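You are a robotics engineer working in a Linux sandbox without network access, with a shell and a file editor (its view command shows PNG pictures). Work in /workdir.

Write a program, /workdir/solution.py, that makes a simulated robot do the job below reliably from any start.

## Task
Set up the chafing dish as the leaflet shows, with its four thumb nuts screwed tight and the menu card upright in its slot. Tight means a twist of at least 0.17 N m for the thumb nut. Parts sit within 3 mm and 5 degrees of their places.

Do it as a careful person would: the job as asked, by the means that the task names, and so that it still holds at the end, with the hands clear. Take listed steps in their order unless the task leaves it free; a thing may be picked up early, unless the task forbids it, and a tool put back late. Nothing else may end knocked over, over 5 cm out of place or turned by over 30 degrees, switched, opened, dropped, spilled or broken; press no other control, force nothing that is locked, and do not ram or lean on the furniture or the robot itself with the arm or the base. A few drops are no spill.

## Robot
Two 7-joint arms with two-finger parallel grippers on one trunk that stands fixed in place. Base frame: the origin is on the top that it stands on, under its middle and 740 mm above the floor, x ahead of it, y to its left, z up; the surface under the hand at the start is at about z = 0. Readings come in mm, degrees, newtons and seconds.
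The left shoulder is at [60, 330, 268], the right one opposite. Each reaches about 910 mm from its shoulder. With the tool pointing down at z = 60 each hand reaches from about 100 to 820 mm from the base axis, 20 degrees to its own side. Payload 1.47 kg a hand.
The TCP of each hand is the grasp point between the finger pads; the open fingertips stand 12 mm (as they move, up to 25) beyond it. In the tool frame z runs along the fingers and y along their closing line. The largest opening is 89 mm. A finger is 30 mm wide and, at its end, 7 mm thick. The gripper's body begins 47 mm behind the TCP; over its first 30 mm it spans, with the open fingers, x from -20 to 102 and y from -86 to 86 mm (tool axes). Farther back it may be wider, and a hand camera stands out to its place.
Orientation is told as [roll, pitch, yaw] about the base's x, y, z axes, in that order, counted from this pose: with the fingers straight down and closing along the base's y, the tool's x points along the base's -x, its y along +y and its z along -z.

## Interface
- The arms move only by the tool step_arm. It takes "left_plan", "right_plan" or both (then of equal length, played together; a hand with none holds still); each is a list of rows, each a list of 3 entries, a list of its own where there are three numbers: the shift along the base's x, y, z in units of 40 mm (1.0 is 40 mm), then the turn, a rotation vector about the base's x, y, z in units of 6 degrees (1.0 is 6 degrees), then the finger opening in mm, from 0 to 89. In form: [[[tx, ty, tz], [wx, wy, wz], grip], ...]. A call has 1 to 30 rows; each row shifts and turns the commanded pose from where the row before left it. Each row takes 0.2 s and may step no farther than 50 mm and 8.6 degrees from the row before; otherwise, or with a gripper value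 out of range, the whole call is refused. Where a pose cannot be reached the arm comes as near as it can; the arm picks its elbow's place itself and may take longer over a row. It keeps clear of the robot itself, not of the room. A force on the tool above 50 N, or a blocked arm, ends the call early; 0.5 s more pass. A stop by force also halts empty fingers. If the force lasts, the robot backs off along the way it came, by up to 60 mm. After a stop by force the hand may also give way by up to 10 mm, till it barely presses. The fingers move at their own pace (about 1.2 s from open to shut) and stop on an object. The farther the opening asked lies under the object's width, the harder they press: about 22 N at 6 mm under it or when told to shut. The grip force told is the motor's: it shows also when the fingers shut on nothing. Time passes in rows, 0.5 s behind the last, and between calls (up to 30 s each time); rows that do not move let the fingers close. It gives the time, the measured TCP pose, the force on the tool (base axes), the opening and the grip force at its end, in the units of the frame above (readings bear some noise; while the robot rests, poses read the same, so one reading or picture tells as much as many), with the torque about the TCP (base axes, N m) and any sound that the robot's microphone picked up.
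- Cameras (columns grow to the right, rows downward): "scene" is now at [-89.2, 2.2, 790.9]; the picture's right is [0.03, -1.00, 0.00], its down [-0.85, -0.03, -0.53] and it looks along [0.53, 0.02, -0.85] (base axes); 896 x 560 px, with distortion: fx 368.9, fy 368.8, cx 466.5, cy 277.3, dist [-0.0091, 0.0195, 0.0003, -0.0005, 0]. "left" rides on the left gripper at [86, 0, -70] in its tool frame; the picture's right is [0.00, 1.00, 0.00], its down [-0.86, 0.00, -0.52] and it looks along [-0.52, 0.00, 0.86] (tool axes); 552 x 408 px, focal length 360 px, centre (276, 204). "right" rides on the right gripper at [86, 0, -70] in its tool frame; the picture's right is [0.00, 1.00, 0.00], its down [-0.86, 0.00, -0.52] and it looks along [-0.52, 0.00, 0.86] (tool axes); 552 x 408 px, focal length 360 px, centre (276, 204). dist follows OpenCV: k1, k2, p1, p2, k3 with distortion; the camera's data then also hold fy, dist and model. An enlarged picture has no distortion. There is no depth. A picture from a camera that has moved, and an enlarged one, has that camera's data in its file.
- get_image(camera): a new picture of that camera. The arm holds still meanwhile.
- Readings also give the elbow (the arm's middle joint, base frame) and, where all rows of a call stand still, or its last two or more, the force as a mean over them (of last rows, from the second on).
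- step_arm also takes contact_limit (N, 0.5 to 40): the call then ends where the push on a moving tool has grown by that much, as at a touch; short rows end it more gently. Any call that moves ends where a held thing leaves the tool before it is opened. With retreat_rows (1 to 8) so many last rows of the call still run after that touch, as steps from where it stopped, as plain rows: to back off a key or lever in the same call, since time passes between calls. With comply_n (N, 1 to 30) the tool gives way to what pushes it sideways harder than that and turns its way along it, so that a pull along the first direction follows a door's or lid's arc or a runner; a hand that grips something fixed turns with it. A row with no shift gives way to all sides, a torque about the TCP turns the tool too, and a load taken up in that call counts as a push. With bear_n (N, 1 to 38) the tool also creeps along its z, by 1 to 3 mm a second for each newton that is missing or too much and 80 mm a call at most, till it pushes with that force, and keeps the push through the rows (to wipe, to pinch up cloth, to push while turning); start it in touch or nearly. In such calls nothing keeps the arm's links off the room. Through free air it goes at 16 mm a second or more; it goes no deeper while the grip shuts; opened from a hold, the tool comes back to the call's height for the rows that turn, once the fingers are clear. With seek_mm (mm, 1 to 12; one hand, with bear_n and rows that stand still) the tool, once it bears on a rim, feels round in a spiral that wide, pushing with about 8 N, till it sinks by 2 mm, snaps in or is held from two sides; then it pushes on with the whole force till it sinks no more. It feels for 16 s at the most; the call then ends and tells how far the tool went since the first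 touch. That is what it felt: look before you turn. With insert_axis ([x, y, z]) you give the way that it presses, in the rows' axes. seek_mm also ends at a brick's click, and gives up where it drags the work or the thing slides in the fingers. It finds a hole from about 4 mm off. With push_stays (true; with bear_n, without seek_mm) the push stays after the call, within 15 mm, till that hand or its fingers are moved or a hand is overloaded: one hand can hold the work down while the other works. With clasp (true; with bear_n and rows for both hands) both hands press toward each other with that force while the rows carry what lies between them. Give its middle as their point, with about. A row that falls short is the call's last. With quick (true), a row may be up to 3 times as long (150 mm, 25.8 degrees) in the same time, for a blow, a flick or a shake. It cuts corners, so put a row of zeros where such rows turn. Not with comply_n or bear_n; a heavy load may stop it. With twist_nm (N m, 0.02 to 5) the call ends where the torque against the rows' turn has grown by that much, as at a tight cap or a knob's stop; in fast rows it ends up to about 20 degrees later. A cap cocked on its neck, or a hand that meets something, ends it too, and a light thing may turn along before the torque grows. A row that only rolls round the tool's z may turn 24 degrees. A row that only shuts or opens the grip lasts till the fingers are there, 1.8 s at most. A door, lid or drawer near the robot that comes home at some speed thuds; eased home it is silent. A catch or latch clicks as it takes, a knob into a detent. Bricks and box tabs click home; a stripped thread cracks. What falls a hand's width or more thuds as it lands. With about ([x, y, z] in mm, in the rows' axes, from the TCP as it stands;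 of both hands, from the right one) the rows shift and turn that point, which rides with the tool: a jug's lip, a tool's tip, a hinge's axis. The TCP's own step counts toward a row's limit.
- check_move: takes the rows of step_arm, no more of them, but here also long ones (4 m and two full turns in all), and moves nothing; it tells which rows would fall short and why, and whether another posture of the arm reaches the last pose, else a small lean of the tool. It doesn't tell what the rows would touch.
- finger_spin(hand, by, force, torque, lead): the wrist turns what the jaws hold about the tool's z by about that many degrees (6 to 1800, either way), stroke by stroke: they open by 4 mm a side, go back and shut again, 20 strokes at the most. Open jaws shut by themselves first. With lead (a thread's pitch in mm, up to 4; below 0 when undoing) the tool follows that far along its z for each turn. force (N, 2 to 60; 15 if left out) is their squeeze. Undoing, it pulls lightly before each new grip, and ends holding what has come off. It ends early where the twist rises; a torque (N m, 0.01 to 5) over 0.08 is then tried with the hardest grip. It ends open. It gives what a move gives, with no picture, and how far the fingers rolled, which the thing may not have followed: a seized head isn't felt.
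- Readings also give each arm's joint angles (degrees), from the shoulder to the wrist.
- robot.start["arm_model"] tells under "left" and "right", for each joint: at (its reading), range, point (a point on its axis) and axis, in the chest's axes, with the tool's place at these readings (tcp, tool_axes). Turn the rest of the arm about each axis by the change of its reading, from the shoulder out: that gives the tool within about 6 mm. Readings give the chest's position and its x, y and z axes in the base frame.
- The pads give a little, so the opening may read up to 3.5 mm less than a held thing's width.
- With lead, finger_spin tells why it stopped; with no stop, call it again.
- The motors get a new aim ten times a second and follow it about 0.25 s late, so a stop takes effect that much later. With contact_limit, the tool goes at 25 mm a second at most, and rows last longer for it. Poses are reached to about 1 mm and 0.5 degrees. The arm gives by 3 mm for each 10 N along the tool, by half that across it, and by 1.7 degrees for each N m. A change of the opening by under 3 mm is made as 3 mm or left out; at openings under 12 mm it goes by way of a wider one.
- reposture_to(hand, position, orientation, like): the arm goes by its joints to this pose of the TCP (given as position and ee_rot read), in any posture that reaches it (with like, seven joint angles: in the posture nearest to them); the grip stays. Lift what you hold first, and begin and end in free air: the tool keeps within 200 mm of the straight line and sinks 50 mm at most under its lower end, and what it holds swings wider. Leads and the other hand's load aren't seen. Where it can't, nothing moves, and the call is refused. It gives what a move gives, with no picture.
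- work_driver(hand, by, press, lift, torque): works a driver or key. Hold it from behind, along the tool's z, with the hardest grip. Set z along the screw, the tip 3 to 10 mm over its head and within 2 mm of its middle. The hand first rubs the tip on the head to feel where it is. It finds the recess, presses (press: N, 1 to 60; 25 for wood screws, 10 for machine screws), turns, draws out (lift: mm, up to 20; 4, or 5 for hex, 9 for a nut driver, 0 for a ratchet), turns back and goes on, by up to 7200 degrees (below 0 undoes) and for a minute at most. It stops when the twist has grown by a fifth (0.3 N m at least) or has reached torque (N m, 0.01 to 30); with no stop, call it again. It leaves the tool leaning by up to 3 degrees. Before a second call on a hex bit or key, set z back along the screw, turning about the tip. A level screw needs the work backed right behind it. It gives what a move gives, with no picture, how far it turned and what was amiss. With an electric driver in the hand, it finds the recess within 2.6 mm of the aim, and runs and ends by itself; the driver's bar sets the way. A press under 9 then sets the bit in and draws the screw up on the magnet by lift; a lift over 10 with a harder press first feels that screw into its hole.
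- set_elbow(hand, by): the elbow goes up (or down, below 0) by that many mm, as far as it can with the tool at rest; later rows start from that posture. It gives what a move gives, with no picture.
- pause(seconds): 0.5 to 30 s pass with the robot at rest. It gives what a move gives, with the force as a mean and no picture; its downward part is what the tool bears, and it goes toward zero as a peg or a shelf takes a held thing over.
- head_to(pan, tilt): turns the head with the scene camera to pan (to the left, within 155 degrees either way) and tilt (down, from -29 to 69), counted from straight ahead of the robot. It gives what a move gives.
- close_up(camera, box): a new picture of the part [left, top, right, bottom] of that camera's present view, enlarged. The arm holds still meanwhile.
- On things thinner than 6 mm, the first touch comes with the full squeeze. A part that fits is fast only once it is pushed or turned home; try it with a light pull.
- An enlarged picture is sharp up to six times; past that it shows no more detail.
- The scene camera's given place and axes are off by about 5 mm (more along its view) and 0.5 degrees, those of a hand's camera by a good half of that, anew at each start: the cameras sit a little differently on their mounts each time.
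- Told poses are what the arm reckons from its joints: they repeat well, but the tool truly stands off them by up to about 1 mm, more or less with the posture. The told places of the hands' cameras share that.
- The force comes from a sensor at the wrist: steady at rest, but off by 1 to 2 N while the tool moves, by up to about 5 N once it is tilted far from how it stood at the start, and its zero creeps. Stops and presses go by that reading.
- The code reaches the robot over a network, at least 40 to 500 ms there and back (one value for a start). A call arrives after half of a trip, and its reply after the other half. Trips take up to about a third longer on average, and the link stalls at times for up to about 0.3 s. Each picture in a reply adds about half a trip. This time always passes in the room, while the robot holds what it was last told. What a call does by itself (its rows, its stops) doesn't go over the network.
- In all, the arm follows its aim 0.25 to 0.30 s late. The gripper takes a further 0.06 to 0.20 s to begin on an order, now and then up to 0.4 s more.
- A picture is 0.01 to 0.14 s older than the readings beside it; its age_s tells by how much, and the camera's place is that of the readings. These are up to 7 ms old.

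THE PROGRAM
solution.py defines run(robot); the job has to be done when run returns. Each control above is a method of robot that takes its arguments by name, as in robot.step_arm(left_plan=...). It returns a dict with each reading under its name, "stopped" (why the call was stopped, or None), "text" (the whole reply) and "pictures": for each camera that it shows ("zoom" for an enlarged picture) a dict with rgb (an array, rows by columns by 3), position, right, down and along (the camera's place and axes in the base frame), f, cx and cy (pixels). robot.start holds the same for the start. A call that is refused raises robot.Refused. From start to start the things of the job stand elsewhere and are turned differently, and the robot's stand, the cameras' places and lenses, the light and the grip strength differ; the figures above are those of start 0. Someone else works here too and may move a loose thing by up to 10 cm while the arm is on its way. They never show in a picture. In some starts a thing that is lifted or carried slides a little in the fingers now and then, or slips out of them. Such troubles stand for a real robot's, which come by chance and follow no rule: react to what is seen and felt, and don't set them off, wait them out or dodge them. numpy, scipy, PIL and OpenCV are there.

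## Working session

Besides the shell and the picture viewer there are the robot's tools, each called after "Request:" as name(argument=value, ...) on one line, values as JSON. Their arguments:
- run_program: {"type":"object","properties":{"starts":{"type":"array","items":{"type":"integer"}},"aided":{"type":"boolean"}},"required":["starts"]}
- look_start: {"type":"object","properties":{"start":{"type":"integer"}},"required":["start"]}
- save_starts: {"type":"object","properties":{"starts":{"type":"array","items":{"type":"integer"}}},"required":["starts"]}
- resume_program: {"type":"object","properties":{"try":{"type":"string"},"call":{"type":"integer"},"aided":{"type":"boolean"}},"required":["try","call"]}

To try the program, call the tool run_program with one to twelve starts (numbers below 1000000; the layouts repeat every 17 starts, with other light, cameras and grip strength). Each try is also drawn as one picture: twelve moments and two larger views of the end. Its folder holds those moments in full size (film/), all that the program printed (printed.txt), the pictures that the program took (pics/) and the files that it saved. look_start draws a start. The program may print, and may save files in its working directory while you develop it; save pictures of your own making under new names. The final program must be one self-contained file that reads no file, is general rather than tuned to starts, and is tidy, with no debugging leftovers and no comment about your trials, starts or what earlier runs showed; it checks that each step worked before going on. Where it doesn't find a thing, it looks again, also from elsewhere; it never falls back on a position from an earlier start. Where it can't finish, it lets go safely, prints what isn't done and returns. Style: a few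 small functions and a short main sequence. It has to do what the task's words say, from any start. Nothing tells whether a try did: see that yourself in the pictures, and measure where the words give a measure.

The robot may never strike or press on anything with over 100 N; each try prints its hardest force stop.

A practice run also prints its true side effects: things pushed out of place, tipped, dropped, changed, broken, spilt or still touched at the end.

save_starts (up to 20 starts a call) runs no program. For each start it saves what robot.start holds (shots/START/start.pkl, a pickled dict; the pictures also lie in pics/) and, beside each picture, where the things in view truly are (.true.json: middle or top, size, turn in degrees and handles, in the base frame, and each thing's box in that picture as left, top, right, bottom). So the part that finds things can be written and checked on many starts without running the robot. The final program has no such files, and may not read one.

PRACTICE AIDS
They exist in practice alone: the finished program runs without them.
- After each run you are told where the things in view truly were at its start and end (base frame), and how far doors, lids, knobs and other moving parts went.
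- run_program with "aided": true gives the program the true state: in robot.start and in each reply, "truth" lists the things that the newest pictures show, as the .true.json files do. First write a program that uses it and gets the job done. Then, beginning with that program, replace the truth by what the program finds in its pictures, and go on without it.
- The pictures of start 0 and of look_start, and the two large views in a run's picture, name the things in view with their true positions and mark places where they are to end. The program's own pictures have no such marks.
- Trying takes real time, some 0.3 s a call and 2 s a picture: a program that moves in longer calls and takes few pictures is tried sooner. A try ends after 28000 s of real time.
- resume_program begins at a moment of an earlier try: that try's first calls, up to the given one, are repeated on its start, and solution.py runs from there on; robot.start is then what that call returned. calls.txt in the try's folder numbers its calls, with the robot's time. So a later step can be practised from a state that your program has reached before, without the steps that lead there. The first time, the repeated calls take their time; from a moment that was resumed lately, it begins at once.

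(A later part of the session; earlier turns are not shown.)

```bash
cd /workdir && cat src/c_vision.py src/d_reach.py
```

```text
# ---------------------------------------------------------------- seeing

ON_TABLE = np.array([30, 30, 0.01, 0.01, 0.01, 15])
NEAR = np.array([3, 3, 0.01, 0.01, 0.01, 1])
ROUGH = np.array([30, 30, 4, 0.5, 0.5, 15])
ANY_WAY = np.array([15, 15, 15, 10, 10, 10])
FIXED = np.full(6, 1e-4)
QUALITY = attrgetter("quality")


def blocked(points, eye, solids):
    """Which points are hidden from the eye by these boxes."""
    if not solids:
        return np.zeros(len(points), bool)
    frames, half = np.array([s[0] for s in solids]), np.array([s[1] for s in solids])[..., None] - 0.6
    back = frames[:, :3, :3].transpose(0, 2, 1)
    start, ray = back @ (points.T - frames[:, :3, 3:]), back @ (eye - points).T + 1e-9
    a, b = (-half - start) / ray, (half - start) / ray
    enter, leave = np.minimum(a, b).max(1), np.maximum(a, b).min(1)
    return ((enter < leave) & (enter > 0) & (enter < 1)).any(0)


class Picture:
    """An undistorted picture, as a grey and a yellowness channel, with its camera."""

    def __init__(self, data, mount=EYE, fingers=()):
        self.told = from_axes(data["right"], data["down"], data["along"], data["position"])
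        self.pose = self.told @ mount
        self.f, self.centre = data["f"], np.array([data["cx"], data["cy"]])
        self.fingers = list(fingers)
        rgb = data["rgb"].astype("f")
        smooth = cv2.GaussianBlur(rgb, (0, 0), 1)
        warm, blue = smooth[..., :2].mean(2), smooth[..., 2]
        self.channels = np.array([rgb.mean(2), (warm - blue) / (warm + blue + 12)])
        self.size = np.array(rgb.shape[1::-1])

    def project(self, points):
        local = (points - self.pose[:3, 3]) @ self.pose[:3, :3]
        return local[..., :2] / np.maximum(local[..., 2:], 1) * self.f + self.centre

    def scale(self, points):
        """Pixels to the mm at these points."""
        return self.f / np.maximum((points - self.pose[:3, 3]) @ self.pose[:3, 2], 1)

    def sightline(self, pixel, levels):
        """The points at these levels that show at the pixel."""
        ray = self.pose[:3, :3] @ np.r_[(pixel - self.centre) / self.f, 1]
        return self.pose[:3, 3] + np.outer((levels - self.pose[2, 3]) / ray[2], ray)

    def inside(self, pixels, rim=4):
        return ((pixels > rim) & (pixels < self.size - rim)).all(-1)

    def tint(self, part):
        """The yellowness of the picture where the part's middle is."""
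        pixels = self.project((part.corners + 2 * part.corners.mean(0)) / 3).astype(int).clip(0, self.size - 1)
        return np.median(self.channels[YELLOW, pixels[:, 1], pixels[:, 0]])

    def edges(self, parts, solids=()):
        """The parts' unhidden edge samples: points, pixels, inward normals in the picture, signs, channels."""
        eye, samples = self.pose[:3, 3], []
        for part in parts:
            T, rows = part.pose, np.vstack(part.kind.edges or [np.zeros((0, 8))])
            rows = [rows[~blocked(apply(T, rows[:, :3]), eye, part.solids)]]
            for corners, count, sign, channel in part.kind.hulls:
                order = cv2.convexHull(self.project(apply(T, corners)).astype("f"), clockwise=True, returnPoints=False)
                rows.append(outline(corners[order.ravel()], count, sign, channel))
            rows = np.vstack(rows)
            rows[:, :3], rows[:, 3:6] = apply(T, rows[:, :3]), rows[:, 3:6] @ T[:3, :3].T
            rows[:, 6] *= np.where((T[2, 3] > 6) & (rows[:, 7] == GREY), 0.25, 1)
            others = [solid for other in parts if other is not part for solid in other.solids]
            samples.append(rows[~blocked(rows[:, :3], eye, self.fingers + list(solids) + others)])
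        rows = np.vstack(samples)
        pixels = self.project(rows[:, :3])
        along = self.project(rows[:, :3] + rows[:, 3:6]) - pixels
        normals = along[:, ::-1] * [1, -1] / (norm(along, axis=1)[:, None] + 1e-9)
        return rows[:, :3], pixels, normals, rows[:, 6], rows[:, 7].astype(int)

    def match(self, parts, reach, solids):
        """For each edge sample in view: how far (mm) along its normal the picture shows an edge, if at all."""
        sample = self.edges(parts, solids)
        points, pixels, normals, signs, channels = [a[self.inside(sample[1])] for a in sample]
        if not len(points):
            return points, normals, np.zeros(0), np.zeros(0, bool)
        scale = self.scale(points)
        span = np.clip(reach * scale, 2, 45)[:, None]
        steps = np.arange(-int(span.max() + 3), int(span.max() + 3) + 0.1, 0.5)
        sideways = normals[:, ::-1] * [-1, 1]
        profile = np.zeros((len(points), len(steps)))
        for aside, channel in product((-3, -1.5, 0, 1.5, 3), set(channels)):
            grid = (pixels + aside * sideways - 0.5)[:, None] + steps[:, None] * normals[:, None]
            values = cv2.remap(self.channels[channel], grid.astype("f"), None, cv2.INTER_LINEAR,
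                               borderMode=cv2.BORDER_REPLICATE)
            profile += values * (channels == channel)[:, None] / 5
        slope = 2 * gaussian_filter1d(profile, 1.6, axis=1, order=1)
        slope = slope * signs[:, None] + abs(slope) * (1 - abs(signs[:, None]))
        strength = slope / np.where(channels[:, None] == GREY, 0.03 * (profile + 25), 0.008)
        peak = (slope >= np.roll(slope, 1, 1)) & (slope >= np.roll(slope, -1, 1)) & (abs(steps) <= span)
        merit = peak * (strength > 1) * np.sqrt(np.maximum(slope, 0)) * np.exp(-(steps / span) ** 2)
        i, k = np.arange(len(points)), merit.argmax(1).clip(1, len(steps) - 2)
        before, at, after = slope[i, k - 1], slope[i, k], slope[i, k + 1]
        offset = steps[k] + 0.25 * (before - after) / np.minimum(before - 2 * at + after, -1e-9)
        return points, normals, offset / scale, merit[i, k] > 0

    def direction_maps(self, slack):
        """Edge strength within `slack` pixels, for each channel: 16 directions, then 16 of either sign."""
        maps = []
        for image, floor in ((np.log(self.channels[GREY] + 15), 0.035), (self.channels[YELLOW], 0.02)):
            gy, gx = np.gradient(cv2.GaussianBlur(image, (0, 0), max(0.8, slack / 3)))
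            size = np.hypot(gx, gy) + 1e-9
            weight = size ** 2 / (size ** 2 + (floor / max(1, slack / 3)) ** 2)
            kernel = np.ones((2 * round(slack) + 1,) * 2, "u1")
            signed = []
            for a in np.arange(16) * np.pi / 8:
                facing = ((gx * float(np.cos(a)) + gy * float(np.sin(a))) / size - 0.7).clip(0) / 0.3
                near = cv2.dilate((255 * facing * weight).astype("u1"), kernel)
                signed.append(cv2.blur(near, kernel.shape))
            maps += signed + [np.maximum(signed[k], signed[k - 8]) for k in range(16)]
        maps = np.array(maps)
        maps[:, [0, -1]] = maps[:, :, [0, -1]] = 60
        return maps


@dataclass
class Fit:
    move: np.ndarray
    quality: float                                  # the share of the edge samples in view that the pictures show
    count: int
    mount: np.ndarray


def fit(parts, pictures, spread=ON_TABLE, axes=None, solids=(), reach=6, mount_spread=FIXED):
    """The move, of about `spread` along and about `axes`, that lays the parts' edges on the pictures' edges."""
    axes = pose(*parts[0].pose[:3, 3]) if axes is None else axes
    move, mount = EYE, inv(pictures[0].told) @ pictures[0].pose
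    prior, x = 1.0 / np.r_[spread, mount_spread] ** 2, np.zeros(12)
    if not parts[0].kind.period and lean(parts[0].pose) < 45:
        prior[5] = 1e6
    for span in np.geomspace(reach, 1, 7):
        rows, misses, hits, ways = [], [], [], []
        for picture in pictures:
            points, normals, offset, found = picture.match([p.moved(move) for p in parts], span, solids)
            hits.append(found & (abs(offset) < np.maximum(0.7, 1.1 / picture.scale(points))))
            seen = apply(inv(picture.pose), points)
            pull = np.c_[normals, -(normals * seen[:, :2]).sum(1) / seen[:, 2]]
            push = pull @ picture.pose[:3, :3].T @ axes[:3, :3]
            arm = apply(inv(axes), points) - x[:3]
            ways.append(push[:, :2] / (norm(push[:, :2], axis=1)[:, None] + 1e-9))
            rows.append(np.c_[push, np.radians(np.cross(arm, push)), -pull, -np.radians(np.cross(seen, pull))][found])
            misses.append(offset[found])
        J, miss, step = np.vstack(rows), np.concatenate(misses), np.zeros(12)
        for softness in (1, 0.5, 0.3, 0.3):
            weight = 2 / (1 + ((miss - J @ step) / (softness * span)) ** 2) ** 2
            step = np.linalg.solve(J.T * weight @ J + np.diag(prior), J.T @ (weight * miss) - prior * x)
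        x += step
        move = axes @ from_twist(x[:6]) @ inv(axes)
        if mount_spread is not FIXED:
            for picture in pictures:
                picture.pose = picture.told @ mount @ from_twist(x[6:])
    hits, ways = np.concatenate(hits), np.vstack(ways)
    worst = np.linalg.eigvals(np.linalg.solve(ways.T @ ways + 3 * np.eye(2), ways.T * hits @ ways + 1.2 * np.eye(2))).real
    return Fit(move, min(hits.sum() / (len(hits) + 3), 1.6 * worst.min()), len(hits), mount @ from_twist(x[6:]))


def likeness(picture, maps, parts, shifts):
    """How well the picture's edges suit the parts, for each of the shifts."""
    points, _, normals, signs, channels = [a[::1 + len(a) // 80] for a in picture.edges(parts)]
    way = np.round(np.arctan2(normals[:, 1], normals[:, 0]) * 8 / np.pi + 8 * (signs < 0)).astype(int) % 16
    seen, moves = apply(inv(picture.pose), points).astype("f"), (shifts @ picture.pose[:3, :3]).astype("f")
    x, y, z = seen.T[:, None] + moves.T[..., None]
    u, v = [(a / z.clip(1) * picture.f + int(centre)).clip(0, int(size) - 1).astype(int)
            for a, centre, size in zip((x, y), picture.centre, picture.size)]
    return maps[32 * channels + 16 * (abs(signs) < 1) + way, v, u].sum(1) / (len(points) + 3)


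def search(parts, picture, area, count=4):
    """The likeliest places for a group of parts, given at the origin, within area = (x0, x1, y0, y1)."""
    kind = parts[0].kind
    step = np.clip(kind.size / 25, 2, 10)
    middle = np.array([np.mean(area[:2]), np.mean(area[2:]), 0])
    maps = picture.direction_maps(np.clip(0.6 * step * picture.scale(middle), 1, 9))
    period = kind.period if lean(parts[0].pose) < 1 else 360
    tile = np.arange(-15, 16) * step
    shifts = np.array(list(product(tile, tile, [0])))
    found, best = [], []
    for x, y in product(*[np.arange(low + tile[-1], high + tile[-1], 31 * step) for low, high in (area[:2], area[2:])]):
        if picture.inside(picture.project(apply(pose(x, y), tile[-1] * oblong(2, 2, 0))), -60).any():
            for yaw in np.arange(0, period or 1, np.degrees(2 * step / kind.size)):
                score = likeness(picture, maps, [part.moved(pose(x, y, 0, yaw)) for part in parts], shifts)
                found += [(score[i], x + shifts[i, 0], y + shifts[i, 1], yaw) for i in np.argsort(score)[:-40:-1]]
    for _, x, y, yaw in sorted(found, reverse=True)[:3000]:
        if len(best) < count and all(np.hypot(x - a, y - b) > step + 10 or 4 < abs(yaw - c) < period - 4
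                                     for a, b, c in best):
            best.append((x, y, yaw))
    return [pose(x, y, 0, yaw) for x, y, yaw in best]


def attitudes(kind):
    """Turns that cover the ways in which a fallen part may lie."""
    step = np.clip(1500 / kind.span, 8, 20)
    for tilt in np.linspace(0, kind.topples, round(kind.topples / step) + 1):
        spins = kind.period if kind.topples < 90 or not tilt else 0
        for towards in np.linspace(0, 360, int(360 * np.sin(np.radians(tilt)) / step) + 1, endpoint=False):
            for spin in np.arange(0, spins or 1, step):
                yield pose(yaw=towards, pitch=tilt) @ pose(yaw=spin)


def search_anyhow(kind, pictures, point, count=16):
    """The likeliest poses of a part that lies anyhow on the first picture's line of sight to the point."""
    first, step, centred = pictures[0], max(2.2, kind.span / 30), pose(*-kind.box[0])
    along = first.sightline(first.project(point), np.arange(5, 190, 0.8 * step)) - point
    across = step * np.array(list(product(range(-10, 11), repeat=2))) @ first.pose[:3, :2].T
    maps = [picture.direction_maps(np.clip(0.8 * step * picture.scale(point), 1, 12)) for picture in pictures]
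    found, best = [], []
    for turn in attitudes(kind):
        part = Part(kind, pose(*point) @ turn @ centred)
        shifts = (across[np.argsort(likeness(first, maps[0], [part], across))[-10:], None] + along).reshape(-1, 3)
        score = sum(likeness(picture, one, [part], shifts) for picture, one in zip(pictures, maps))
        score *= part.corners[:, 2].min() + shifts[:, 2] > -1.5 * step
        found.append((score.max(), shifted(part.pose, *shifts[score.argmax()])))
    for _, T in sorted(found, key=lambda pair: -pair[0])[:20 * count]:
        corners = Part(kind, T).corners
        if len(best) < count and all(abs(corners - Part(kind, other).corners).max() > 2.5 * step for other in best):
            best.append(T)
    return best


def differences(before, after):
    """Where two pictures from the same place differ."""
    grey = np.log((after.channels[GREY] + 20) / (before.channels[GREY] + 20))
    change = abs(grey - np.median(grey)) + 2 * abs(after.channels[YELLOW] - before.channels[YELLOW])
    return cv2.GaussianBlur(change, (0, 0), 1.5) > 0.2


# ---------------------------------------------------------------- the arms' shape and reach

SIDES = {"left": -1, "right": 1}
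CAMERA = from_axes([0, 1, 0], [-0.8563, 0, -0.5165], [-0.5165, 0, 0.8563], [86, 0, -70])
LINKS = np.array([[0, 0, 0], [0, 0, 293], [52.5, 0, 0], [-77.5, 0, 342.5], [0, 0, 0], [-76, 0, 97], [0, 0, 150]])
LIMITS = np.array([[-150, -100, -150, 38, -150, 8, -166], [150, 110, 150, 170, 150, 170, 166]])
TOOL = 7
ARM_BALLS = np.array(                               # link, place in the link's frame, radius
    [[1, 0, y, z, 60] for y in (0, 38, 75) for z in (0, 35, 70, 100)]
    + [[1, 0, 0, z, 55] for z in range(140, 300, 40)]
    + [[3, 0, y, 0, 62] for y in (-40, 40)]
    + [[3, -77.5, 0, z, 58] for z in range(20, 340, 50)]
    + [[5, 0, y, 0, 55] for y in (-35, 35)]
    + [[5, -76, 0, z, 55] for z in (0, 45, 90)])
FURNITURE = [block(3000, 3000, -50, 0), block(70, 60, 0, 900, x=-10), block(90, 50, 230, 310, x=15)]
FURNITURE += [block(120, 120, 0, 155, 60, 330 * side) for side in (-1, 1)]


def link_frames(side, joints):
    """The frame of each joint, then that of the tool."""
    T, frames = shifted(EYE, 60, -330 * side, 268), []
    for i, angle in enumerate(np.radians(joints)):
        c, s, turn = np.cos(angle), np.sin(angle), np.eye(4)
        turn[:3, :3] = [[c, 0, s], [0, 1, 0], [-s, 0, c]] if i % 2 else [[c, -s * side, 0], [s * side, c, 0], [0, 0, 1]]
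        frames.append(T @ turn)
        T = shifted(frames[-1], *frames[-1][:3, :3] @ LINKS[i])
    return np.array(frames + [T @ np.diag([-1.0, -1, 1, 1])])


def solve_joints(side, T, swivel, guess=None):
    """The joint angles for tool pose T with the third joint at `swivel`; None if out of reach."""
    wrist = apply(T, [0, 0, -247]) - [60, -330 * side, 268]
    if norm(wrist) > 725:
        return None
    roll = side * (180 - (heading(-T[:3, 0]) - heading(wrist)) % 360)
    joints = np.array([side * heading(wrist) - 0.8 * swivel, 10, swivel, 100, 0, 70, roll] if guess is None else guess)
    free = [0, 1, 3, 4, 5, 6]
    for _ in range(30):
        frames = link_frames(side, joints)
        miss = np.r_[T[:3, 3] - frames[TOOL, :3, 3], 200 * np.radians(turn_between(frames[TOOL], T))]
        if abs(miss).max() < 0.05:
            if guess is None:
                joints[6] = (joints[6] + 180) % 360 - 180
            return joints if ((joints > LIMITS[0]) & (joints < LIMITS[1])).all() else None
        axes = np.array([frames[i, :3, 1] if i % 2 else side * frames[i, :3, 2] for i in free])
        J = np.vstack([np.cross(axes, frames[TOOL, :3, 3] - frames[free, :3, 3]).T, 200 * axes.T])
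        step = np.degrees(np.linalg.solve(J.T @ J + 4 * np.eye(6), J.T @ miss))
        joints[free] += step * min(1, 25 / abs(step).max())
    return None


def raised(joints, angle):
    """The posture with the whole arm swung up about the shoulder."""
    return joints + angle * np.array([0, -1, 0, 0, 0, 1, 0])


def backed(T, height):
    """Tool pose T drawn back by `height`, as straight up as the fingers can go along what they straddle."""
    up = np.array([0, 0, 1.0]) - T[2, 1] * T[:3, 1]
    return shifted(T, *up * height / norm(up))


def finger_solids(T, gap):
    tip, half = fingertip(gap), gap / 2
    return [block(width, thick, foot, top, y=s * (half + aside), frame=T) for s in (-1, 1)
            for width, thick, aside, foot, top in ((31, 8, 4, tip - 12, tip + 1), (33, 15, 7.5, -40, tip - 9),
                                                   (40, 50, 27, -60, tip - 36))]


def hand_balls(gap):
    tip, half = fingertip(gap), gap / 2
    finger = ([[x, half + 3.5, tip - z, 3.5] for x in (-11.5, -6, 0, 6, 11.5) for z in (3.5, 9)]
              + [[x, half + 6.5, tip - z, 6.5] for x in (-8.5, 0, 8.5) for z in (16, 24, 32)]
              + [[x, half + 18, tip - 44, 11] for x in (-6, 6)]
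              + [[0, 37 + 0.74 * half, -43, 17], [0, 28, -72, 25], [0, 15, -105, 37], [0, 12, -145, 42]])
    balls = np.vstack([finger, np.multiply(finger, [1, -1, 1, 1]), [[84, 0, -78, 25], [50, 0, -100, 22]]])
    return np.c_[np.full(len(balls), TOOL), balls]


def points_in(solids):
    return np.vstack([apply(frame, list(product(*[np.linspace(-h, h, int(h // 14) + 2) for h in half])))
                      for frame, half in solids])


def load_balls(kind, carried):
    """Points all over a part that rides with the tool."""
    return np.array([[TOOL, *point, 0] for point in points_in(Part(kind, carried).solids)])


def placed_balls(side, joints, balls):
    frames = link_frames(side, joints)
    frames[:TOOL, :, 1] *= side
    frames = frames[balls[:, 0].astype(int)]
    return np.einsum("nij,nj->ni", frames[:, :3, :3], balls[:, 1:4]) + frames[:, :3, 3], balls[:, 4]


class Room:
    """Boxes to keep clear of."""

    def __init__(self, solids):
        self.frames, self.half = np.array([s[0] for s in solids]), np.array([s[1] for s in solids])

    def clearance(self, centres, radii=0):
        local = (centres[None] - self.frames[:, None, :3, 3]) @ self.frames[:, :3, :3]
        outside = np.maximum(abs(local) - self.half[:, None], 0)
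        return (np.sqrt(np.einsum("ijk,ijk->ij", outside, outside).min(0)) - radii).min()
```

```bash
cd /workdir && cat src/e_robot.py src/f_finding.py
```

```text
# ---------------------------------------------------------------- the robot

SWIVELS = (0, -20, 20, -40, 40, -60, 60)
STRIDE = np.array([60, 90, 70, 90, 50, 70, 110])     # the most that each joint turns in one move
PARKED = np.array([26, -16, -45, 105, -11, 85, 0.0])


@dataclass
class Access:
    """A way to a tool pose: the posture in which the arm arrives over it."""
    cost: float
    joints: np.ndarray


class Arm:
    def __init__(self, cell, name):
        self.cell, self.name, self.side = cell, name, SIDES[name]
        self.mount, self.opening, self.width = EYE, 89, 0
        self.load, self.carried = None, EYE             # the part in the hand, and its pose in the tool's frame

    def read(self, what):
        return np.array(self.cell.state[f"{self.name}_{what}"], float)

    @property
    def tool(self):
        return pose(*self.read("position"), *self.read("ee_rot")[::-1]) @ DOWN

    @property
    def joints(self):
        return self.read("joint angles")

    @property
    def grips(self):
        return abs(self.read("finger_gap") - self.width) < 2.5

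    @property
    def solids(self):
        balls = placed_balls(self.side, self.joints, np.vstack([ARM_BALLS, hand_balls(self.opening)[-8:]]))
        return [(shifted(EYE, *centre), np.full(3, 0.8 * radius)) for centre, radius in zip(*balls)]

    def room(self, but=()):
        others = [solid for arm in self.cell.arms if arm is not self for solid in arm.solids]
        return Room(FURNITURE + others + self.cell.solids(but=(self.load, *but)))

    def order(self, control, **arguments):
        reply = self.cell.call(control, **{name: value for name, value in arguments.items() if value is not None})
        if self.load:
            self.load.pose = self.tool @ self.carried
            if not self.grips:
                raise Trouble(f"the {self.load.kind.name} has slipped")
        return reply

    def slide(self, T, gap=None, pace=20, pivot=None, **options):
        """Takes the tool to pose T, the TCP or `pivot` going straight; tells why it was stopped, if it was."""
        self.opening = self.opening if gap is None else float(np.clip(gap, 0, 89))
        shift, turn = T[:3, 3] - self.tool[:3, 3], turn_between(self.tool, T)
        count = int(np.clip(np.ceil(max(norm(shift) / pace, norm(turn) / 3)), 1, 30))
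        if pivot is not None:
            shift, options["about"] = apply(T @ inv(self.tool), pivot) - pivot, (pivot - self.tool[:3, 3]).tolist()
        rows = [[(shift / 40 / count).tolist(), (turn / 6 / count).tolist(), self.opening]] * count
        return self.order("step_arm", **{f"{self.name}_plan": rows}, **options)["stopped"]

    def stay(self, count=1, gap=None, **options):
        """Rows that stand still, to work the fingers or to press."""
        self.opening = self.opening if gap is None else float(np.clip(gap, 0, 89))
        return self.order("step_arm", **{f"{self.name}_plan": [[[0, 0, 0], [0, 0, 0], self.opening]] * count}, **options)

    def access(self, T, gap, rise, room):
        """The best posture for coming down to tool pose T from `rise` above it; None if there is none."""
        balls, ways = np.vstack([ARM_BALLS, hand_balls(gap)]), []
        hand = balls[len(ARM_BALLS):]
        if min(room.clearance(apply(backed(T, h), hand[:, 1:4]), hand[:, 4]) for h in (0, rise / 4, rise / 2)) < 0.3:
            return None
        for swivel in SWIVELS:
            low = solve_joints(self.side, T, swivel)
            high = None if low is None else solve_joints(self.side, backed(T, rise), swivel, low)
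            if high is not None:
                free = min(room.clearance(*placed_balls(self.side, joints, ARM_BALLS)) for joints in (low, high))
                strain = max(0, 65 - min(low[3], high[3])) + max(0, abs(low[6]) - 120) / 3 + max(0, 30 - low[5])
                if free > 2:
                    ways.append(Access(abs(swivel) / 4 + strain / 2 + max(0, 40 - free) / 2, high))
                if free > 40:
                    break
        return min(ways, key=lambda way: way.cost, default=None)

    def route(self, goal):
        """Postures to go through from here to `goal`, with the hand and its load well clear of things."""
        room, start = self.room(), self.joints
        moving = np.vstack([hand_balls(self.opening)] + ([load_balls(self.load.kind, self.carried)] if self.load else []))
        for margin, *lifts in sorted(product((25, 12, 3, -8), *[(0, 3, 7, 12, 22, 40)] * 2), key=lambda c: (-c[0], sum(c))):
            balls = np.vstack([ARM_BALLS + [0, 0, 0, 0, min(margin, 0)], moving + [0, 0, 0, 0, max(margin, 1)]])
            path = [start, raised(start, lifts[0]), raised(goal, lifts[1]), goal]
            steps = [q for a, b in zip(path, path[1:]) for q in np.linspace(a, b, int(abs(a - b)[:6].max() / 2.5
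                     + abs(a - b)[6] / 8) + 1, endpoint=False)[1:]]
            if all(room.clearance(*placed_balls(self.side, joints, balls)) > 0 for joints in steps[::3] + steps):
                return [q for a, b in zip(path, path[1:]) if abs(a - b).max() > 0.3
                        for q in np.linspace(a, b, int((abs(a - b) / STRIDE).max()) + 2)[1:]]
        raise Trouble(f"the {self.name} arm has no free path")

    def travel(self, goal):
        for joints in self.route(goal):
            T = link_frames(self.side, joints)[TOOL]
            angles = Rotation.from_matrix((T @ DOWN)[:3, :3]).as_euler("xyz", degrees=True)
            stopped = self.order("reposture_to", hand=self.name, position=T[:3, 3].tolist(),
                                 orientation=angles.tolist(), like=joints.tolist())["stopped"]
            if stopped:
                raise Trouble(f"the {self.name} arm was stopped: {stopped}")

    @property
    def parked(self):
        return distance(self.tool, link_frames(self.side, PARKED)[TOOL]) < 10

    def park(self):
        if not self.parked:
            self.travel(PARKED)

    def look(self, points=None):
        """A picture from this hand, enlarged on the points if any are given."""
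        box = zoom_box(self.tool @ CAMERA, 360, np.array([276, 204]), np.array([552, 408]), points)
        data = self.order("close_up", camera=self.name, box=box)["pictures"]["zoom"]
        return Picture(data, self.mount, finger_solids(self.tool, self.read("finger_gap")))

    def viewpoint(self, point, span, yaws=range(0, 360, 30)):
        """A posture that has the camera look down at the point from `span` away; None if there is none."""
        room, ways = self.room(), []
        for slant, yaw in product((15, 30, 0, 45), yaws):
            eye = pose(*point, yaw, 31.1 - slant) @ DOWN @ CAMERA
            eye[:3, 3] = point - span * eye[:3, 2]
            way = self.access(eye @ inv(CAMERA), 89, 0, room)
            if way and room.clearance(*placed_balls(self.side, way.joints, hand_balls(89))) > 25:
                ways.append((way.cost + abs(slant - 15) / 2 + abs(way.joints - self.joints).max() / 20, way.joints))
        return min(ways, key=lambda way: way[0])[1] if ways else None


def zoom_box(eye, f, centre, size, points):
    """The part of a camera's view that holds the points."""
    if points is None:
        return [0, 0, *size.tolist()]
    local = apply(inv(eye), points)
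    pixels = (local[:, :2] / np.maximum(local[:, 2:], 1) * f + centre).clip(0, size)
    half = size / 2 * np.clip(((np.ptp(pixels, axis=0) + 16) / size).max(), 0.25, 1)
    middle = ((pixels.min(0) + pixels.max(0)) / 2).clip(half, size - half)
    return [*(middle - half).tolist(), *(middle + half).tolist()]


class Cell:
    """The robot, and what it knows of the things on the table."""

    def __init__(self, robot):
        self.robot, self.state, self.parts = robot, dict(robot.start), []
        self.arms = [Arm(self, name) for name in SIDES]
        self.mount, self.head = EYE, robot.start["pictures"]["scene"]
        self.before = None                              # the last picture of the table with nothing amiss
        self.nudged = 0                                 # how far the stand has been pushed
        self.spots = []                                 # the loose parts as they stood at first

    def call(self, control, **arguments):
        try:
            reply = getattr(self.robot, control)(**arguments)
        except self.robot.Refused as refusal:
            raise Trouble(f"{control} was refused: {refusal}") from None
        self.state.update(reply)
        return reply

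    @property
    def tray(self):
        return self.of(TRAY)[0]

    def of(self, kind):
        return [part for part in self.parts if part.kind is kind]

    def group(self, part):
        """The parts that move as one with this part, the lowest first."""
        return [part.root] + [other for other in self.parts if other.base and other.root is part.root]

    def solids(self, but=()):
        return [solid for part in self.parts if part not in but for solid in part.solids]

    def look(self, points):
        """A picture from the head, enlarged on the points."""
        head = self.head
        box = zoom_box(from_axes(head["right"], head["down"], head["along"], head["position"]), head["f"],
                       np.array([head["cx"], head["cy"]]), np.array(head["rgb"].shape[1::-1]), points)
        data = self.call("close_up", camera="scene", box=box)["pictures"]["zoom"]
        return Picture(data, self.mount, [solid for arm in self.arms for solid in arm.solids])


# ---------------------------------------------------------------- finding things

WORK_AREA = (30, 1050, -600, 680)
SURE = {CAN: 0.5, NUT: 0.35, RACK: 0.4, LEG: 0.45, CARD: 0.45, EASEL: 0.55}


def missing(part):
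    """Notes that the part has to be looked for, and gives the trouble to raise."""
    part.lost = True
    return Trouble(f"the {part.kind.name} is not where it should be")


def is_sure(kind, found, share=1.0):
    return found.quality > max(0.35, share * SURE.get(kind, 0.6)) and found.count >= 12


def around(point, reach):
    return point[0] - reach, point[0] + reach, point[1] - reach, point[1] + reach


def within(area, point):
    return area[0] < point[0] < area[1] and area[2] < point[1] < area[3]


def area_corners(area, z=0):
    return np.array(list(product(area[:2], area[2:], [z])), float)


def covers(part, point):
    corners, local = apply(inv(part.pose), part.corners), apply(inv(part.pose), point)
    return ((corners.min(0) < local) & (local < corners.max(0)))[:2].all()


def levelled(T, z=0):
    return pose(*T[:2, 3], z, heading(T[:3, 0]))


def move_all(parts, move):
    for part in parts:
        part.pose = move @ part.pose


def detect(cell, group, picture, area, count=1, but=()):
    """Up to `count` poses on the table, clear of known things, at which the picture shows such a group of parts."""
    kind, solids, found = group[0].kind, cell.solids(but), []
    known = [part for part in cell.parts if part not in but]
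    fits = [(fit([part.moved(T) for part in group], [picture], ROUGH, solids=solids, reach=10), T)
            for T in search(group, picture, area, 6 * count + 10)]
    for result, T in sorted(fits, key=lambda pair: -pair[0].quality):
        new = group[0].moved(levelled(result.move @ T))
        if is_sure(kind, result) and result.count > 0.1 * kind.size and picture.tint(new) > kind.tint and not any(
                covers(part, new.pose[:3, 3]) or covers(new, part.pose[:3, 3]) for part in known + found):
            found.append(new)
    return [part.pose for part in found[:count]]


def refit(cell, parts, pictures, spread=ON_TABLE, axes=None, reach=6):
    """Fits the parts as one body, and takes their new poses if the pictures bear them out."""
    solids = cell.solids(but=parts)
    best = fit(parts, pictures, spread, axes, solids, 2.5)
    ring = [(pose(x, y), 4) for x, y, _ in circle(reach / 2.5, 0)[::6]] if reach > 6 else []
    for start, span in [(EYE, reach)] + ring:
        if best.quality < 0.75:
            found = fit([part.moved(start) for part in parts], pictures, spread, axes, solids, span)
            found.move = found.move @ start
            best = max(best, found, key=QUALITY)
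    if not is_sure(parts[0].kind, best, 0.75):
        return None
    move_all(parts, best.move)
    return best


def survey(cell, picture, area):
    """Adds the parts of the kit that are not yet known."""
    for kind, count in KIT.items():
        wanted, contents = count - len(cell.of(kind)), IN_RACK * (kind is RACK)
        for T in detect(cell, [Part(kind, EYE)] + contents, picture, area, wanted) if wanted else ():
            new = Part(kind, T)
            cell.parts += [new] + [Part(part.kind, T @ part.pose, new) for part in contents]


def hand_views(cell, point, span):
    """Pictures of the point from up to three sides, by the hands' cameras."""
    pictures, sides = [], [0, 120, 240]
    for arm in sorted(cell.arms, key=lambda arm: norm(arm.tool[:2, 3] - point[:2])):
        for first in sides * (len(pictures) < 2):
            joints = arm.viewpoint(point, span, range(first, first + 90, 30))
            if joints is not None:
                arm.travel(joints)
                pictures.append(arm.look())
        arm.park()
    return pictures


def relocate(cell, root, pictures):
    """Looks for a part, and all that is on it, that may have been moved along the table; tells whether it was found."""
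    group = cell.group(root)
    upright = [part.moved(inv(root.pose)) for part in group]
    for picture in pictures:
        for T in detect(cell, upright, picture, around(root.pose[:3, 3], 130), but=group):
            turn = min(turns_of(root.kind), key=lambda yaw: norm(turn_between(T @ pose(yaw=yaw), root.pose)))
            move_all(group, T @ pose(yaw=turn) @ inv(root.pose))
            root.lost = False
            return True
    return False


def could_lie(cell, part, known):
    """Whether the part would rest on something at its pose, and not be inside one of the known things."""
    room = Room(FURNITURE[:1] + cell.solids(but=[known]))
    return (room.clearance(np.array([frame[:3, 3] for frame, _ in part.solids] + [part.middle])) > 0
            and room.clearance(points_in(part.solids)) < 8
            and all(norm(other.middle - part.middle) > 10 for other in cell.of(part.kind) if other is not known))


def make_out(cell, part, point):
    """How a part that the head sees near the point lies, and how surely; None if it is not there."""
    kind, solids, found = part.kind, cell.solids(but=[part]), []
    head = cell.look(point + oblong(1.6 * kind.span + 60, 1.6 * kind.span + 60, 0))
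    pictures = hand_views(cell, point, 210 + 0.6 * kind.span)
    for T in search_anyhow(kind, [head] + pictures, point) if pictures else ():
        result = fit([Part(kind, T)], pictures, ANY_WAY, solids=solids, reach=4 + kind.span / 40)
        seen = Part(kind, result.move @ T)
        if is_sure(kind, result, 0.8) and could_lie(cell, seen, part) and pictures[0].tint(seen) > kind.tint:
            found.append((result.quality + 0.08 * (lean(seen.pose) < 6), seen.pose))
    return max(found, key=lambda pair: pair[0], default=None)


def changed_places(cell, part, picture):
    """The points, nearest to the part's last place first, at which the head sees something new of about its size."""
    patches = cv2.morphologyEx(differences(cell.before, picture).astype("u1"), cv2.MORPH_CLOSE, np.ones((13, 13)))
    points, eye = [], picture.pose[:3, 3]
    for left, top, width, height, area in cv2.connectedComponentsWithStats(patches)[2][1:]:
        line = picture.sightline(np.array([left + width / 2, top + height / 2]), np.arange(10, 180, 5))
        shown = ~blocked(line, eye, picture.fingers + cell.solids(but=[part]))
        large = area > 30 and np.hypot(width, height) > 0.25 * part.kind.span * picture.scale(line[0])
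        if large and shown.any() and within(WORK_AREA, line[shown][0]):
            points.append(line[shown][0])
    return sorted(points, key=lambda point: norm(point[:2] - part.middle[:2]))


def at_rest(kind, T):
    """A seen pose made exact: level if it stands on the table, with its x down if it is slim and has toppled."""
    if lean(T) < 4 and abs(T[2, 3]) < 4:
        return levelled(T)
    if lean(T) > 30 and kind.topples > 90:
        return pose(*T[:3, 3], heading(T[:3, 2]), lean(T))
    return T


def find(cell, part, picture):
    """Finds a part that has fallen or been moved, with the help of the head's picture; tells whether it was found."""
    found = []
    if part.kind.holds:
        for point in changed_places(cell, part, picture)[:4] + [part.middle]:
            found += filter(None, [make_out(cell, part, point)])
            if any(quality > 0.6 for quality, _ in found):
                break
    if found:
        carried = [other for other in cell.parts if other is part or other.base is part]
        move_all(carried, at_rest(part.kind, max(found, key=lambda pair: pair[0])[1]) @ inv(part.pose))
        part.base, part.lost = None, False
        return True
    point = np.r_[part.pose[:2, 3], 0]
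    return not part.base and (relocate(cell, part, [cell.look(area_corners(around(point, 130 + part.kind.size / 3)))])
                              or relocate(cell, part, hand_views(cell, point, 380)))


def overview(cell):
    for arm in cell.arms:
        arm.park()
    return cell.look(area_corners((120, 950, -520, 560)))


def looks_moved(cell, part, picture, changed):
    """Whether the picture has changed where the part was, and no longer shows it there."""
    group = [part] if part.base else cell.group(part)
    pixels = picture.edges([part], cell.solids(but=[part]))[1]
    pixels = pixels[picture.inside(pixels)].astype(int)
    if len(pixels) < 12 or changed[pixels[:, 1], pixels[:, 0]].mean() < 0.25:
        return False
    seen = max((fit(group, [picture], NEAR, solids=cell.solids(but=group), reach=r) for r in (2.5, 6)), key=QUALITY)
    return not is_sure(part.kind, seen, 0.75)


def review(cell):
    """Sees from the head whether things still are where they were, and finds those that aren't."""
    picture = overview(cell)
    changed = differences(cell.before, picture)
    for part in sorted(cell.parts, key=lambda part: (part.base is not None, -part.kind.size)):
        in_stand = part.base and part.root is cell.tray
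        if part.lost or not in_stand and looks_moved(cell, part, picture, changed):
            if not find(cell, part, picture) and part.lost:
                raise Trouble(f"the {part.kind.name} can't be found")
    cell.before = picture


def calibrate(arm):
    """Finds how the hand's camera truly sits, from views of the tray from all sides; tells whether that went well."""
    cell, tray, pictures = arm.cell, arm.cell.tray, []
    for first, x, span in ((0, 0, 330), (90, 90, 200), (180, 0, 330), (270, -90, 200)):
        joints = arm.viewpoint(apply(tray.pose, [x, -11, 12]), span, range(first, first + 90, 30))
        if joints is not None:
            arm.travel(joints)
            pictures.append(arm.look())
            if not refit(cell, [tray], pictures[-1:], ROUGH, reach=15):
                return False
            tray.pose = levelled(tray.pose)
    found = fit([tray], pictures, [5, 5, 0.1, 0.02, 0.02, 2], None, cell.solids([tray]), 8, [3, 3, 3, 0.4, 0.4, 0.4])
    if found.quality > 0.65:
        arm.mount, tray.pose = found.mount, levelled(found.move @ tray.pose)
    return arm.mount is not EYE


def get_ready(cell):
    """Finds all the parts and calibrates the cameras on the tray."""
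    for arm in cell.arms:
        arm.slide(shifted(arm.tool, z=430 - arm.tool[2, 3]), pace=35)
    cell.call("head_to", pan=0, tilt=52)
    cell.head = cell.call("get_image", camera="scene")["pictures"]["scene"]
    survey(cell, overview(cell), WORK_AREA)
    if not cell.of(TRAY):
        raise Trouble("the burner tray can't be found")
    for arm in cell.arms:
        for _ in range(3):
            done = calibrate(arm)
            arm.park()
            if done:
                break
            find(cell, cell.tray, None)
    picture = overview(cell)
    cell.mount = fit([cell.tray], [picture], FIXED, reach=15, mount_spread=[5, 5, 7, 0.5, 0.5, 0.5]).mount
    for root in [part for part in cell.parts if not part.base and part is not cell.tray]:
        refit(cell, cell.group(root), [picture], reach=12)
    survey(cell, picture, WORK_AREA)
    cell.before, cell.spots = picture, [part.moved(EYE) for part in cell.parts if part.kind.holds and not part.base]
```

```bash
cd /workdir && cat src/g_handling.py
```

```text
# ---------------------------------------------------------------- taking and setting down

RISE = 100
PRESS = {"insert_axis": [0, 0, -1]}
ASIDE = ((0, 0), (0, 0), (1.2, 0.5), (-1.2, -0.5), (-0.5, 1.2), (0.5, -1.2))


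@dataclass
class Seat:
    """Where a part belongs on its base, and how deep it goes in."""
    kind: Kind
    base: Part
    local: np.ndarray
    depth: float
    slack: float                                    # a touch higher than this over the seat is on its rim

    @property
    def pose(self):
        return self.base.pose @ self.local


@dataclass
class Plan:
    cost: float
    arm: Arm
    part: Part
    hold: Hold
    joints: np.ndarray


def blindness(T):
    """A cost for tool poses in which the hand's camera looks too far off the plumb line to see what is under it."""
    return max(0, 130 - lean(T @ CAMERA)) * 0.6


def plan_move(cell, parts, goal, rise, holds=None):
    """The easiest way to take one of these parts that also serves to set it down at `goal`; None if there is none."""
    kind, best, known = parts[0].kind, None, {}
    rooms = {arm: arm.room() for arm in cell.arms}

    def access(arm, T, gap, height):
        key = arm, gap, (T.round(2) + 0.0).tobytes()
        if key not in known:
            known[key] = arm.access(T, gap, height, rooms[arm])
        return known[key]

    for hold, arm, part in product(sorted(holds or kind.holds, key=attrgetter("cost")), cell.arms, parts):
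        if best and hold.cost >= best.cost:
            break
        take = access(arm, part.pose @ hold.grasp, hold.width + 14, RISE)
        for turn in turns_of(kind) if take else ():
            put = access(arm, goal @ pose(yaw=turn) @ hold.grasp, hold.width + 8, rise)
            if put:
                cost = hold.cost + take.cost + put.cost + abs(take.joints - put.joints).max() / 40
                cost += sum(blindness(T @ hold.grasp) for T in (part.pose, goal @ pose(yaw=turn)))
                if not best or cost < best.cost:
                    best = Plan(cost, arm, part, hold, take.joints)
    return best


def glide(arm, T, **options):
    stopped = arm.slide(T, **options)
    if stopped:
        raise Trouble(f"the {arm.name} hand was stopped: {stopped}")


def settle(arm, goal, slack):
    """Takes the load to pose `goal`, within `slack` if it can; the last small steps are halved, as they overshoot."""
    glide(arm, goal @ inv(arm.carried), contact_limit=8)
    for _ in range(4):
        miss, turn = goal[:3, 3] - arm.load.pose[:3, 3], turn_between(arm.load.pose, goal)
        turn *= abs(turn) > 110 * slack / max(arm.load.kind.size, 80)
        if norm(miss[:2]) < slack and not turn.any():
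            break
        middle = pose(*arm.load.pose[:3, 3])
        glide(arm, middle @ from_twist(0.55 * np.r_[miss[:2], 0, turn]) @ inv(middle) @ arm.tool)


def finger_axes(arm):
    """Upright axes at the pads, with y along the closing line."""
    line = arm.tool[:3, 1]
    ahead = np.cross(line, [0, 0, 1]) / norm(line[:2])
    return from_axes(ahead, line, np.cross(ahead, line), apply(arm.tool, [0, 0, 12]))


def check_load(arm):
    """Sees whether the part still lies in the fingers as it did, and if not, how it lies now."""
    part, axes, pictures = arm.load, finger_axes(arm), [arm.look(arm.load.corners)]
    solids, small = arm.cell.solids(but=[part]), part.kind.size < 100
    best = fit([part], pictures, np.full(6, 0.1), solids=solids, reach=2)
    best.quality += 0.1 * small
    slips = product((0, 10, 20, 30, 40), [0], (0, -12, 12)) if small else product([0], (0, -6, 6), (0, -7, 7, -16, 16))
    for sunk, roll, pitch in slips:
        slip = axes @ pose(0, 0, -sunk, 0, pitch, roll) @ inv(axes)
        found = fit([part.moved(slip)], pictures, [1.5, 0.3, 5, 3, 6, 2], axes, solids, 8)
        found.move = found.move @ slip
        best = max(best, found, key=QUALITY)
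        if best.quality > 0.72:
            break
    if not is_sure(part.kind, best, 0.9):
        raise Trouble(f"it can't be seen how the {part.kind.name} lies in the fingers")
    part.pose = best.move @ part.pose
    arm.carried = inv(arm.tool) @ part.pose


def approach(plan):
    """Brings the open fingers down round the part, following it by eye."""
    arm, part, hold = plan.arm, plan.part, plan.hold
    tips = apply(part.pose @ hold.grasp, oblong(30, 0, fingertip(hold.width)))
    height = min(part.corners[:, 2].max() - tips[:, 2].min() + 10, RISE - 20)
    arm.travel(plan.joints)
    arm.stay(gap=max(hold.width + 30, 70))
    for _ in range(4):
        if not refit(arm.cell, [part], [arm.look(part.corners)], reach=12):
            break
        target = backed(part.pose @ hold.grasp, height)
        if distance(arm.tool, target) < 3:
            return glide(arm, part.pose @ hold.grasp, contact_limit=6)
        glide(arm, target, gap=hold.width + 14, contact_limit=10 if lean(part.pose) > 1 else None)
    raise missing(part)


def lift(arm):
    """Lifts the load straight up till it is free of what is round it."""
    (middle, half), room = arm.load.kind.box, arm.room()
    if arm.load.kind is LEG and 5 < lean(arm.load.pose) < 40:
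        glide(arm, shifted(arm.tool, *20 * arm.load.pose[:3, 2]), pace=8, contact_limit=15)
    points = points_in([(arm.load.pose @ pose(*middle), half)])
    height = next((z for z in range(35, 150, 15) if room.clearance(points + [0, 0, z]) > 12), 150)
    glide(arm, shifted(arm.tool, z=height), pace=12, contact_limit=30)


def pick(plan):
    arm, part = plan.arm, plan.part
    plan.hold.cost += 12
    approach(plan)
    arm.stay(gap=0)
    arm.width = plan.hold.width
    spread = [2, 2, 0.01, 0.5, 0.05, 2] if lean(part.pose) < 1 else [2, 2, 1, 3, 1, 3]
    if not (refit(arm.cell, [part], [arm.look(part.corners)], spread, finger_axes(arm), 4) and arm.grips):
        raise missing(part)
    plan.hold.cost -= 12
    arm.load, arm.carried, part.base = part, inv(arm.tool) @ part.pose, None
    lift(arm)


def reared(arm, T):
    """The posture that holds the load at pose T with its free end up, which eases the grip; None if there is none."""
    room, grip = arm.room(), pose(*(T @ inv(arm.carried))[:3, 3])
    axis = np.cross(T[:3, 3] - grip[:3, 3], [0, 0, 1])
    for angle in (65, 50, 35):
        turn = grip @ from_twist(np.r_[0, 0, 0, angle * axis / norm(axis)]) @ inv(grip)
        way = arm.access(shifted(turn @ T @ inv(arm.carried), z=25), arm.width, 0, room)
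        if way:
            return way.joints


def way_over(arm, goal, rise):
    """The handiest of the load's like turns for coming down to `goal`, and the posture for it; None if there is none."""
    room, ways = arm.room(), []
    for turn in turns_of(arm.load.kind):
        way = arm.access(goal @ pose(yaw=turn) @ inv(arm.carried), arm.width + 8, rise, room)
        if way:
            ways.append((way.cost + abs(way.joints - arm.joints).max() / 40, turn, way.joints))
    return min(ways, key=lambda way: way[0])[1:] if ways else None


def carry(arm, goal, rise):
    """Takes the load to `rise` over `goal`; tells by which turn it will sit there."""
    way = way_over(arm, goal, rise)
    if not way:
        raise Trouble(f"the {arm.load.kind.name} can't be set down as it is held")
    turn, joints = way
    if arm.load.kind is FRAME and norm((arm.load.pose - goal)[:2, 3]) > 100:
        level = goal[2, 3] + rise
        for via in [reared(arm, levelled(T, level)) for T in (arm.load.pose, goal @ pose(yaw=turn))]:
            if via is not None:
                arm.travel(via)
    arm.travel(joints)
    return turn


def sight(arm, base, picture):
    """Corrects the place of the stand by how the picture shows this part of it, or one beneath."""
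    if arm.load:
        picture.fingers += [(frame, half + 4) for frame, half in arm.load.solids]
    while not (found := refit(arm.cell, [base], [picture], NEAR)):
        if not base.base:
            group = arm.cell.group(base)
            if picture.inside(picture.edges(group, arm.cell.solids(but=group))[1]).sum() < 40:
                return
            raise missing(base)
        base = base.base
    move_all([part for part in arm.cell.group(base) if part is not base], found.move)
    base.root.lost = False


def hover(arm, seat, aside):
    """Brings the load, by eye, to just over its seat; tells by which turn it will sit there."""
    turn = carry(arm, seat.pose, seat.depth + 60)
    for height, slack in ((18, 2), (5, 0.4)):
        sight(arm, seat.base, arm.look())
        check_load(arm)
        settle(arm, shifted(seat.pose @ pose(yaw=turn), *aside, seat.depth + height), slack)
    return turn


def lower(arm, level, limit=6):
    """Lowers the load till it touches; tells how far over `level` it then is."""
    arm.slide(shifted(arm.tool, z=level - 4 - arm.load.pose[2, 3]), pace=3, contact_limit=limit)
    return arm.load.pose[2, 3] - level


def insert(arm, seat):
    """Lowers the load into its seat, feeling for the way in if it lands on the rim."""
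    level = seat.pose[2, 3]
    if lower(arm, level) > seat.slack and lower(arm, level) > seat.slack:
        arm.stay(10, bear_n=8, seek_mm=3, **PRESS)
        if lower(arm, level) > seat.slack:
            raise Trouble(f"the {seat.kind.name} doesn't go in")


def withdraw(arm):
    """Opens the fingers and draws them back."""
    arm.load = None
    arm.stay(gap=max(arm.opening, arm.read("finger_gap") + 9))
    glide(arm, backed(arm.tool, 25), pace=8)
    glide(arm, backed(arm.tool, RISE - 25), gap=max(arm.opening, 50))


def still_holds(arm):
    """After a mishap: lets the fingers shut, and tells whether the load is still between them."""
    part, arm.load = arm.load, None
    arm.stay(6)
    if arm.read("finger_gap") > 2:
        arm.load, arm.width = part, float(arm.read("finger_gap"))
    else:
        part.pose, part.lost = levelled(part.pose), True
    return arm.load is not None


def deliver(arm, seat, enter=insert):
    """Brings the load into its seat, trying afresh if it slides or lands on the rim; tells by which turn it sits."""
    cell = arm.cell
    for aside in ASIDE:
        try:
            turn = hover(arm, seat, aside)
            enter(arm, seat)
            return turn
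        except Trouble as trouble:
            if not still_holds(arm):
                raise
            print(f"Trying again: {trouble}")
        glide(arm, shifted(arm.tool, z=max(10, seat.pose[2, 3] + seat.depth + 60 - arm.load.pose[2, 3])), pace=8)
        if cell.tray.lost:
            relocate(cell, cell.tray, [arm.look(), cell.look(area_corners(around(cell.tray.middle, 240)))])
    raise Trouble(f"the {seat.kind.name} can't be brought into its seat")


def free_spots(cell, part, turn=EYE):
    """Poses, nearest first, at which the part has room on the table where something as large has stood."""
    room = Room(FURNITURE[1:] + cell.solids(but=[part]))
    turned = Part(part.kind, turn @ pose(*-part.kind.box[0]))
    for spot in sorted(cell.spots, key=lambda spot: norm(spot.middle - part.middle)):
        placed = turned.moved(shifted(spot.pose, z=-turned.corners[:, 2].min()))
        if spot.kind.size >= part.kind.size and room.clearance(points_in(placed.solids)) > 10:
            yield placed.pose


def set_down(arm, goals):
    """Puts the load on the table at the first of the poses that the arm can reach, or else on what is under it."""
    part, goal = arm.load, next((T for T in goals if way_over(arm, T, 60)), None)
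    if goal is not None:
        carry(arm, goal, 60)
    lower(arm, -30)
    withdraw(arm)
    part.lost = True


def clear_hands(cell):
    """Frees the hands of what they hold and takes them away from things."""
    for arm in cell.arms:
        if arm.load and still_holds(arm):
            set_down(arm, free_spots(cell, arm.load))
        if arm.room().clearance(*placed_balls(arm.side, arm.joints, hand_balls(arm.opening))) < 20:
            withdraw(arm)
        arm.park()


def relay(cell, part, seat):
    """Takes a part that lies awkwardly to a pose on the table that is better for it; tells whether there was one."""
    rooms = [(arm, arm.room()) for arm in cell.arms]
    holds = [hold for hold in part.kind.holds
             if any(arm.access(part.pose @ hold.grasp, hold.width + 14, RISE, room) for arm, room in rooms)]
    turns = [EYE] + [pose(yaw=yaw, pitch=90) for yaw in range(0, 360, 45) if part.kind.topples > 90]
    for goal in [T for turn in turns for T in list(free_spots(cell, part, turn))[:3]] if holds else ():
        plan = plan_move(cell, [part], goal, 60, holds)
        if plan and plan_move(cell, [Part(part.kind, goal)], seat.pose, seat.depth + 60):
            pick(plan)
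            set_down(plan.arm, [goal])
            return True
    return False
```

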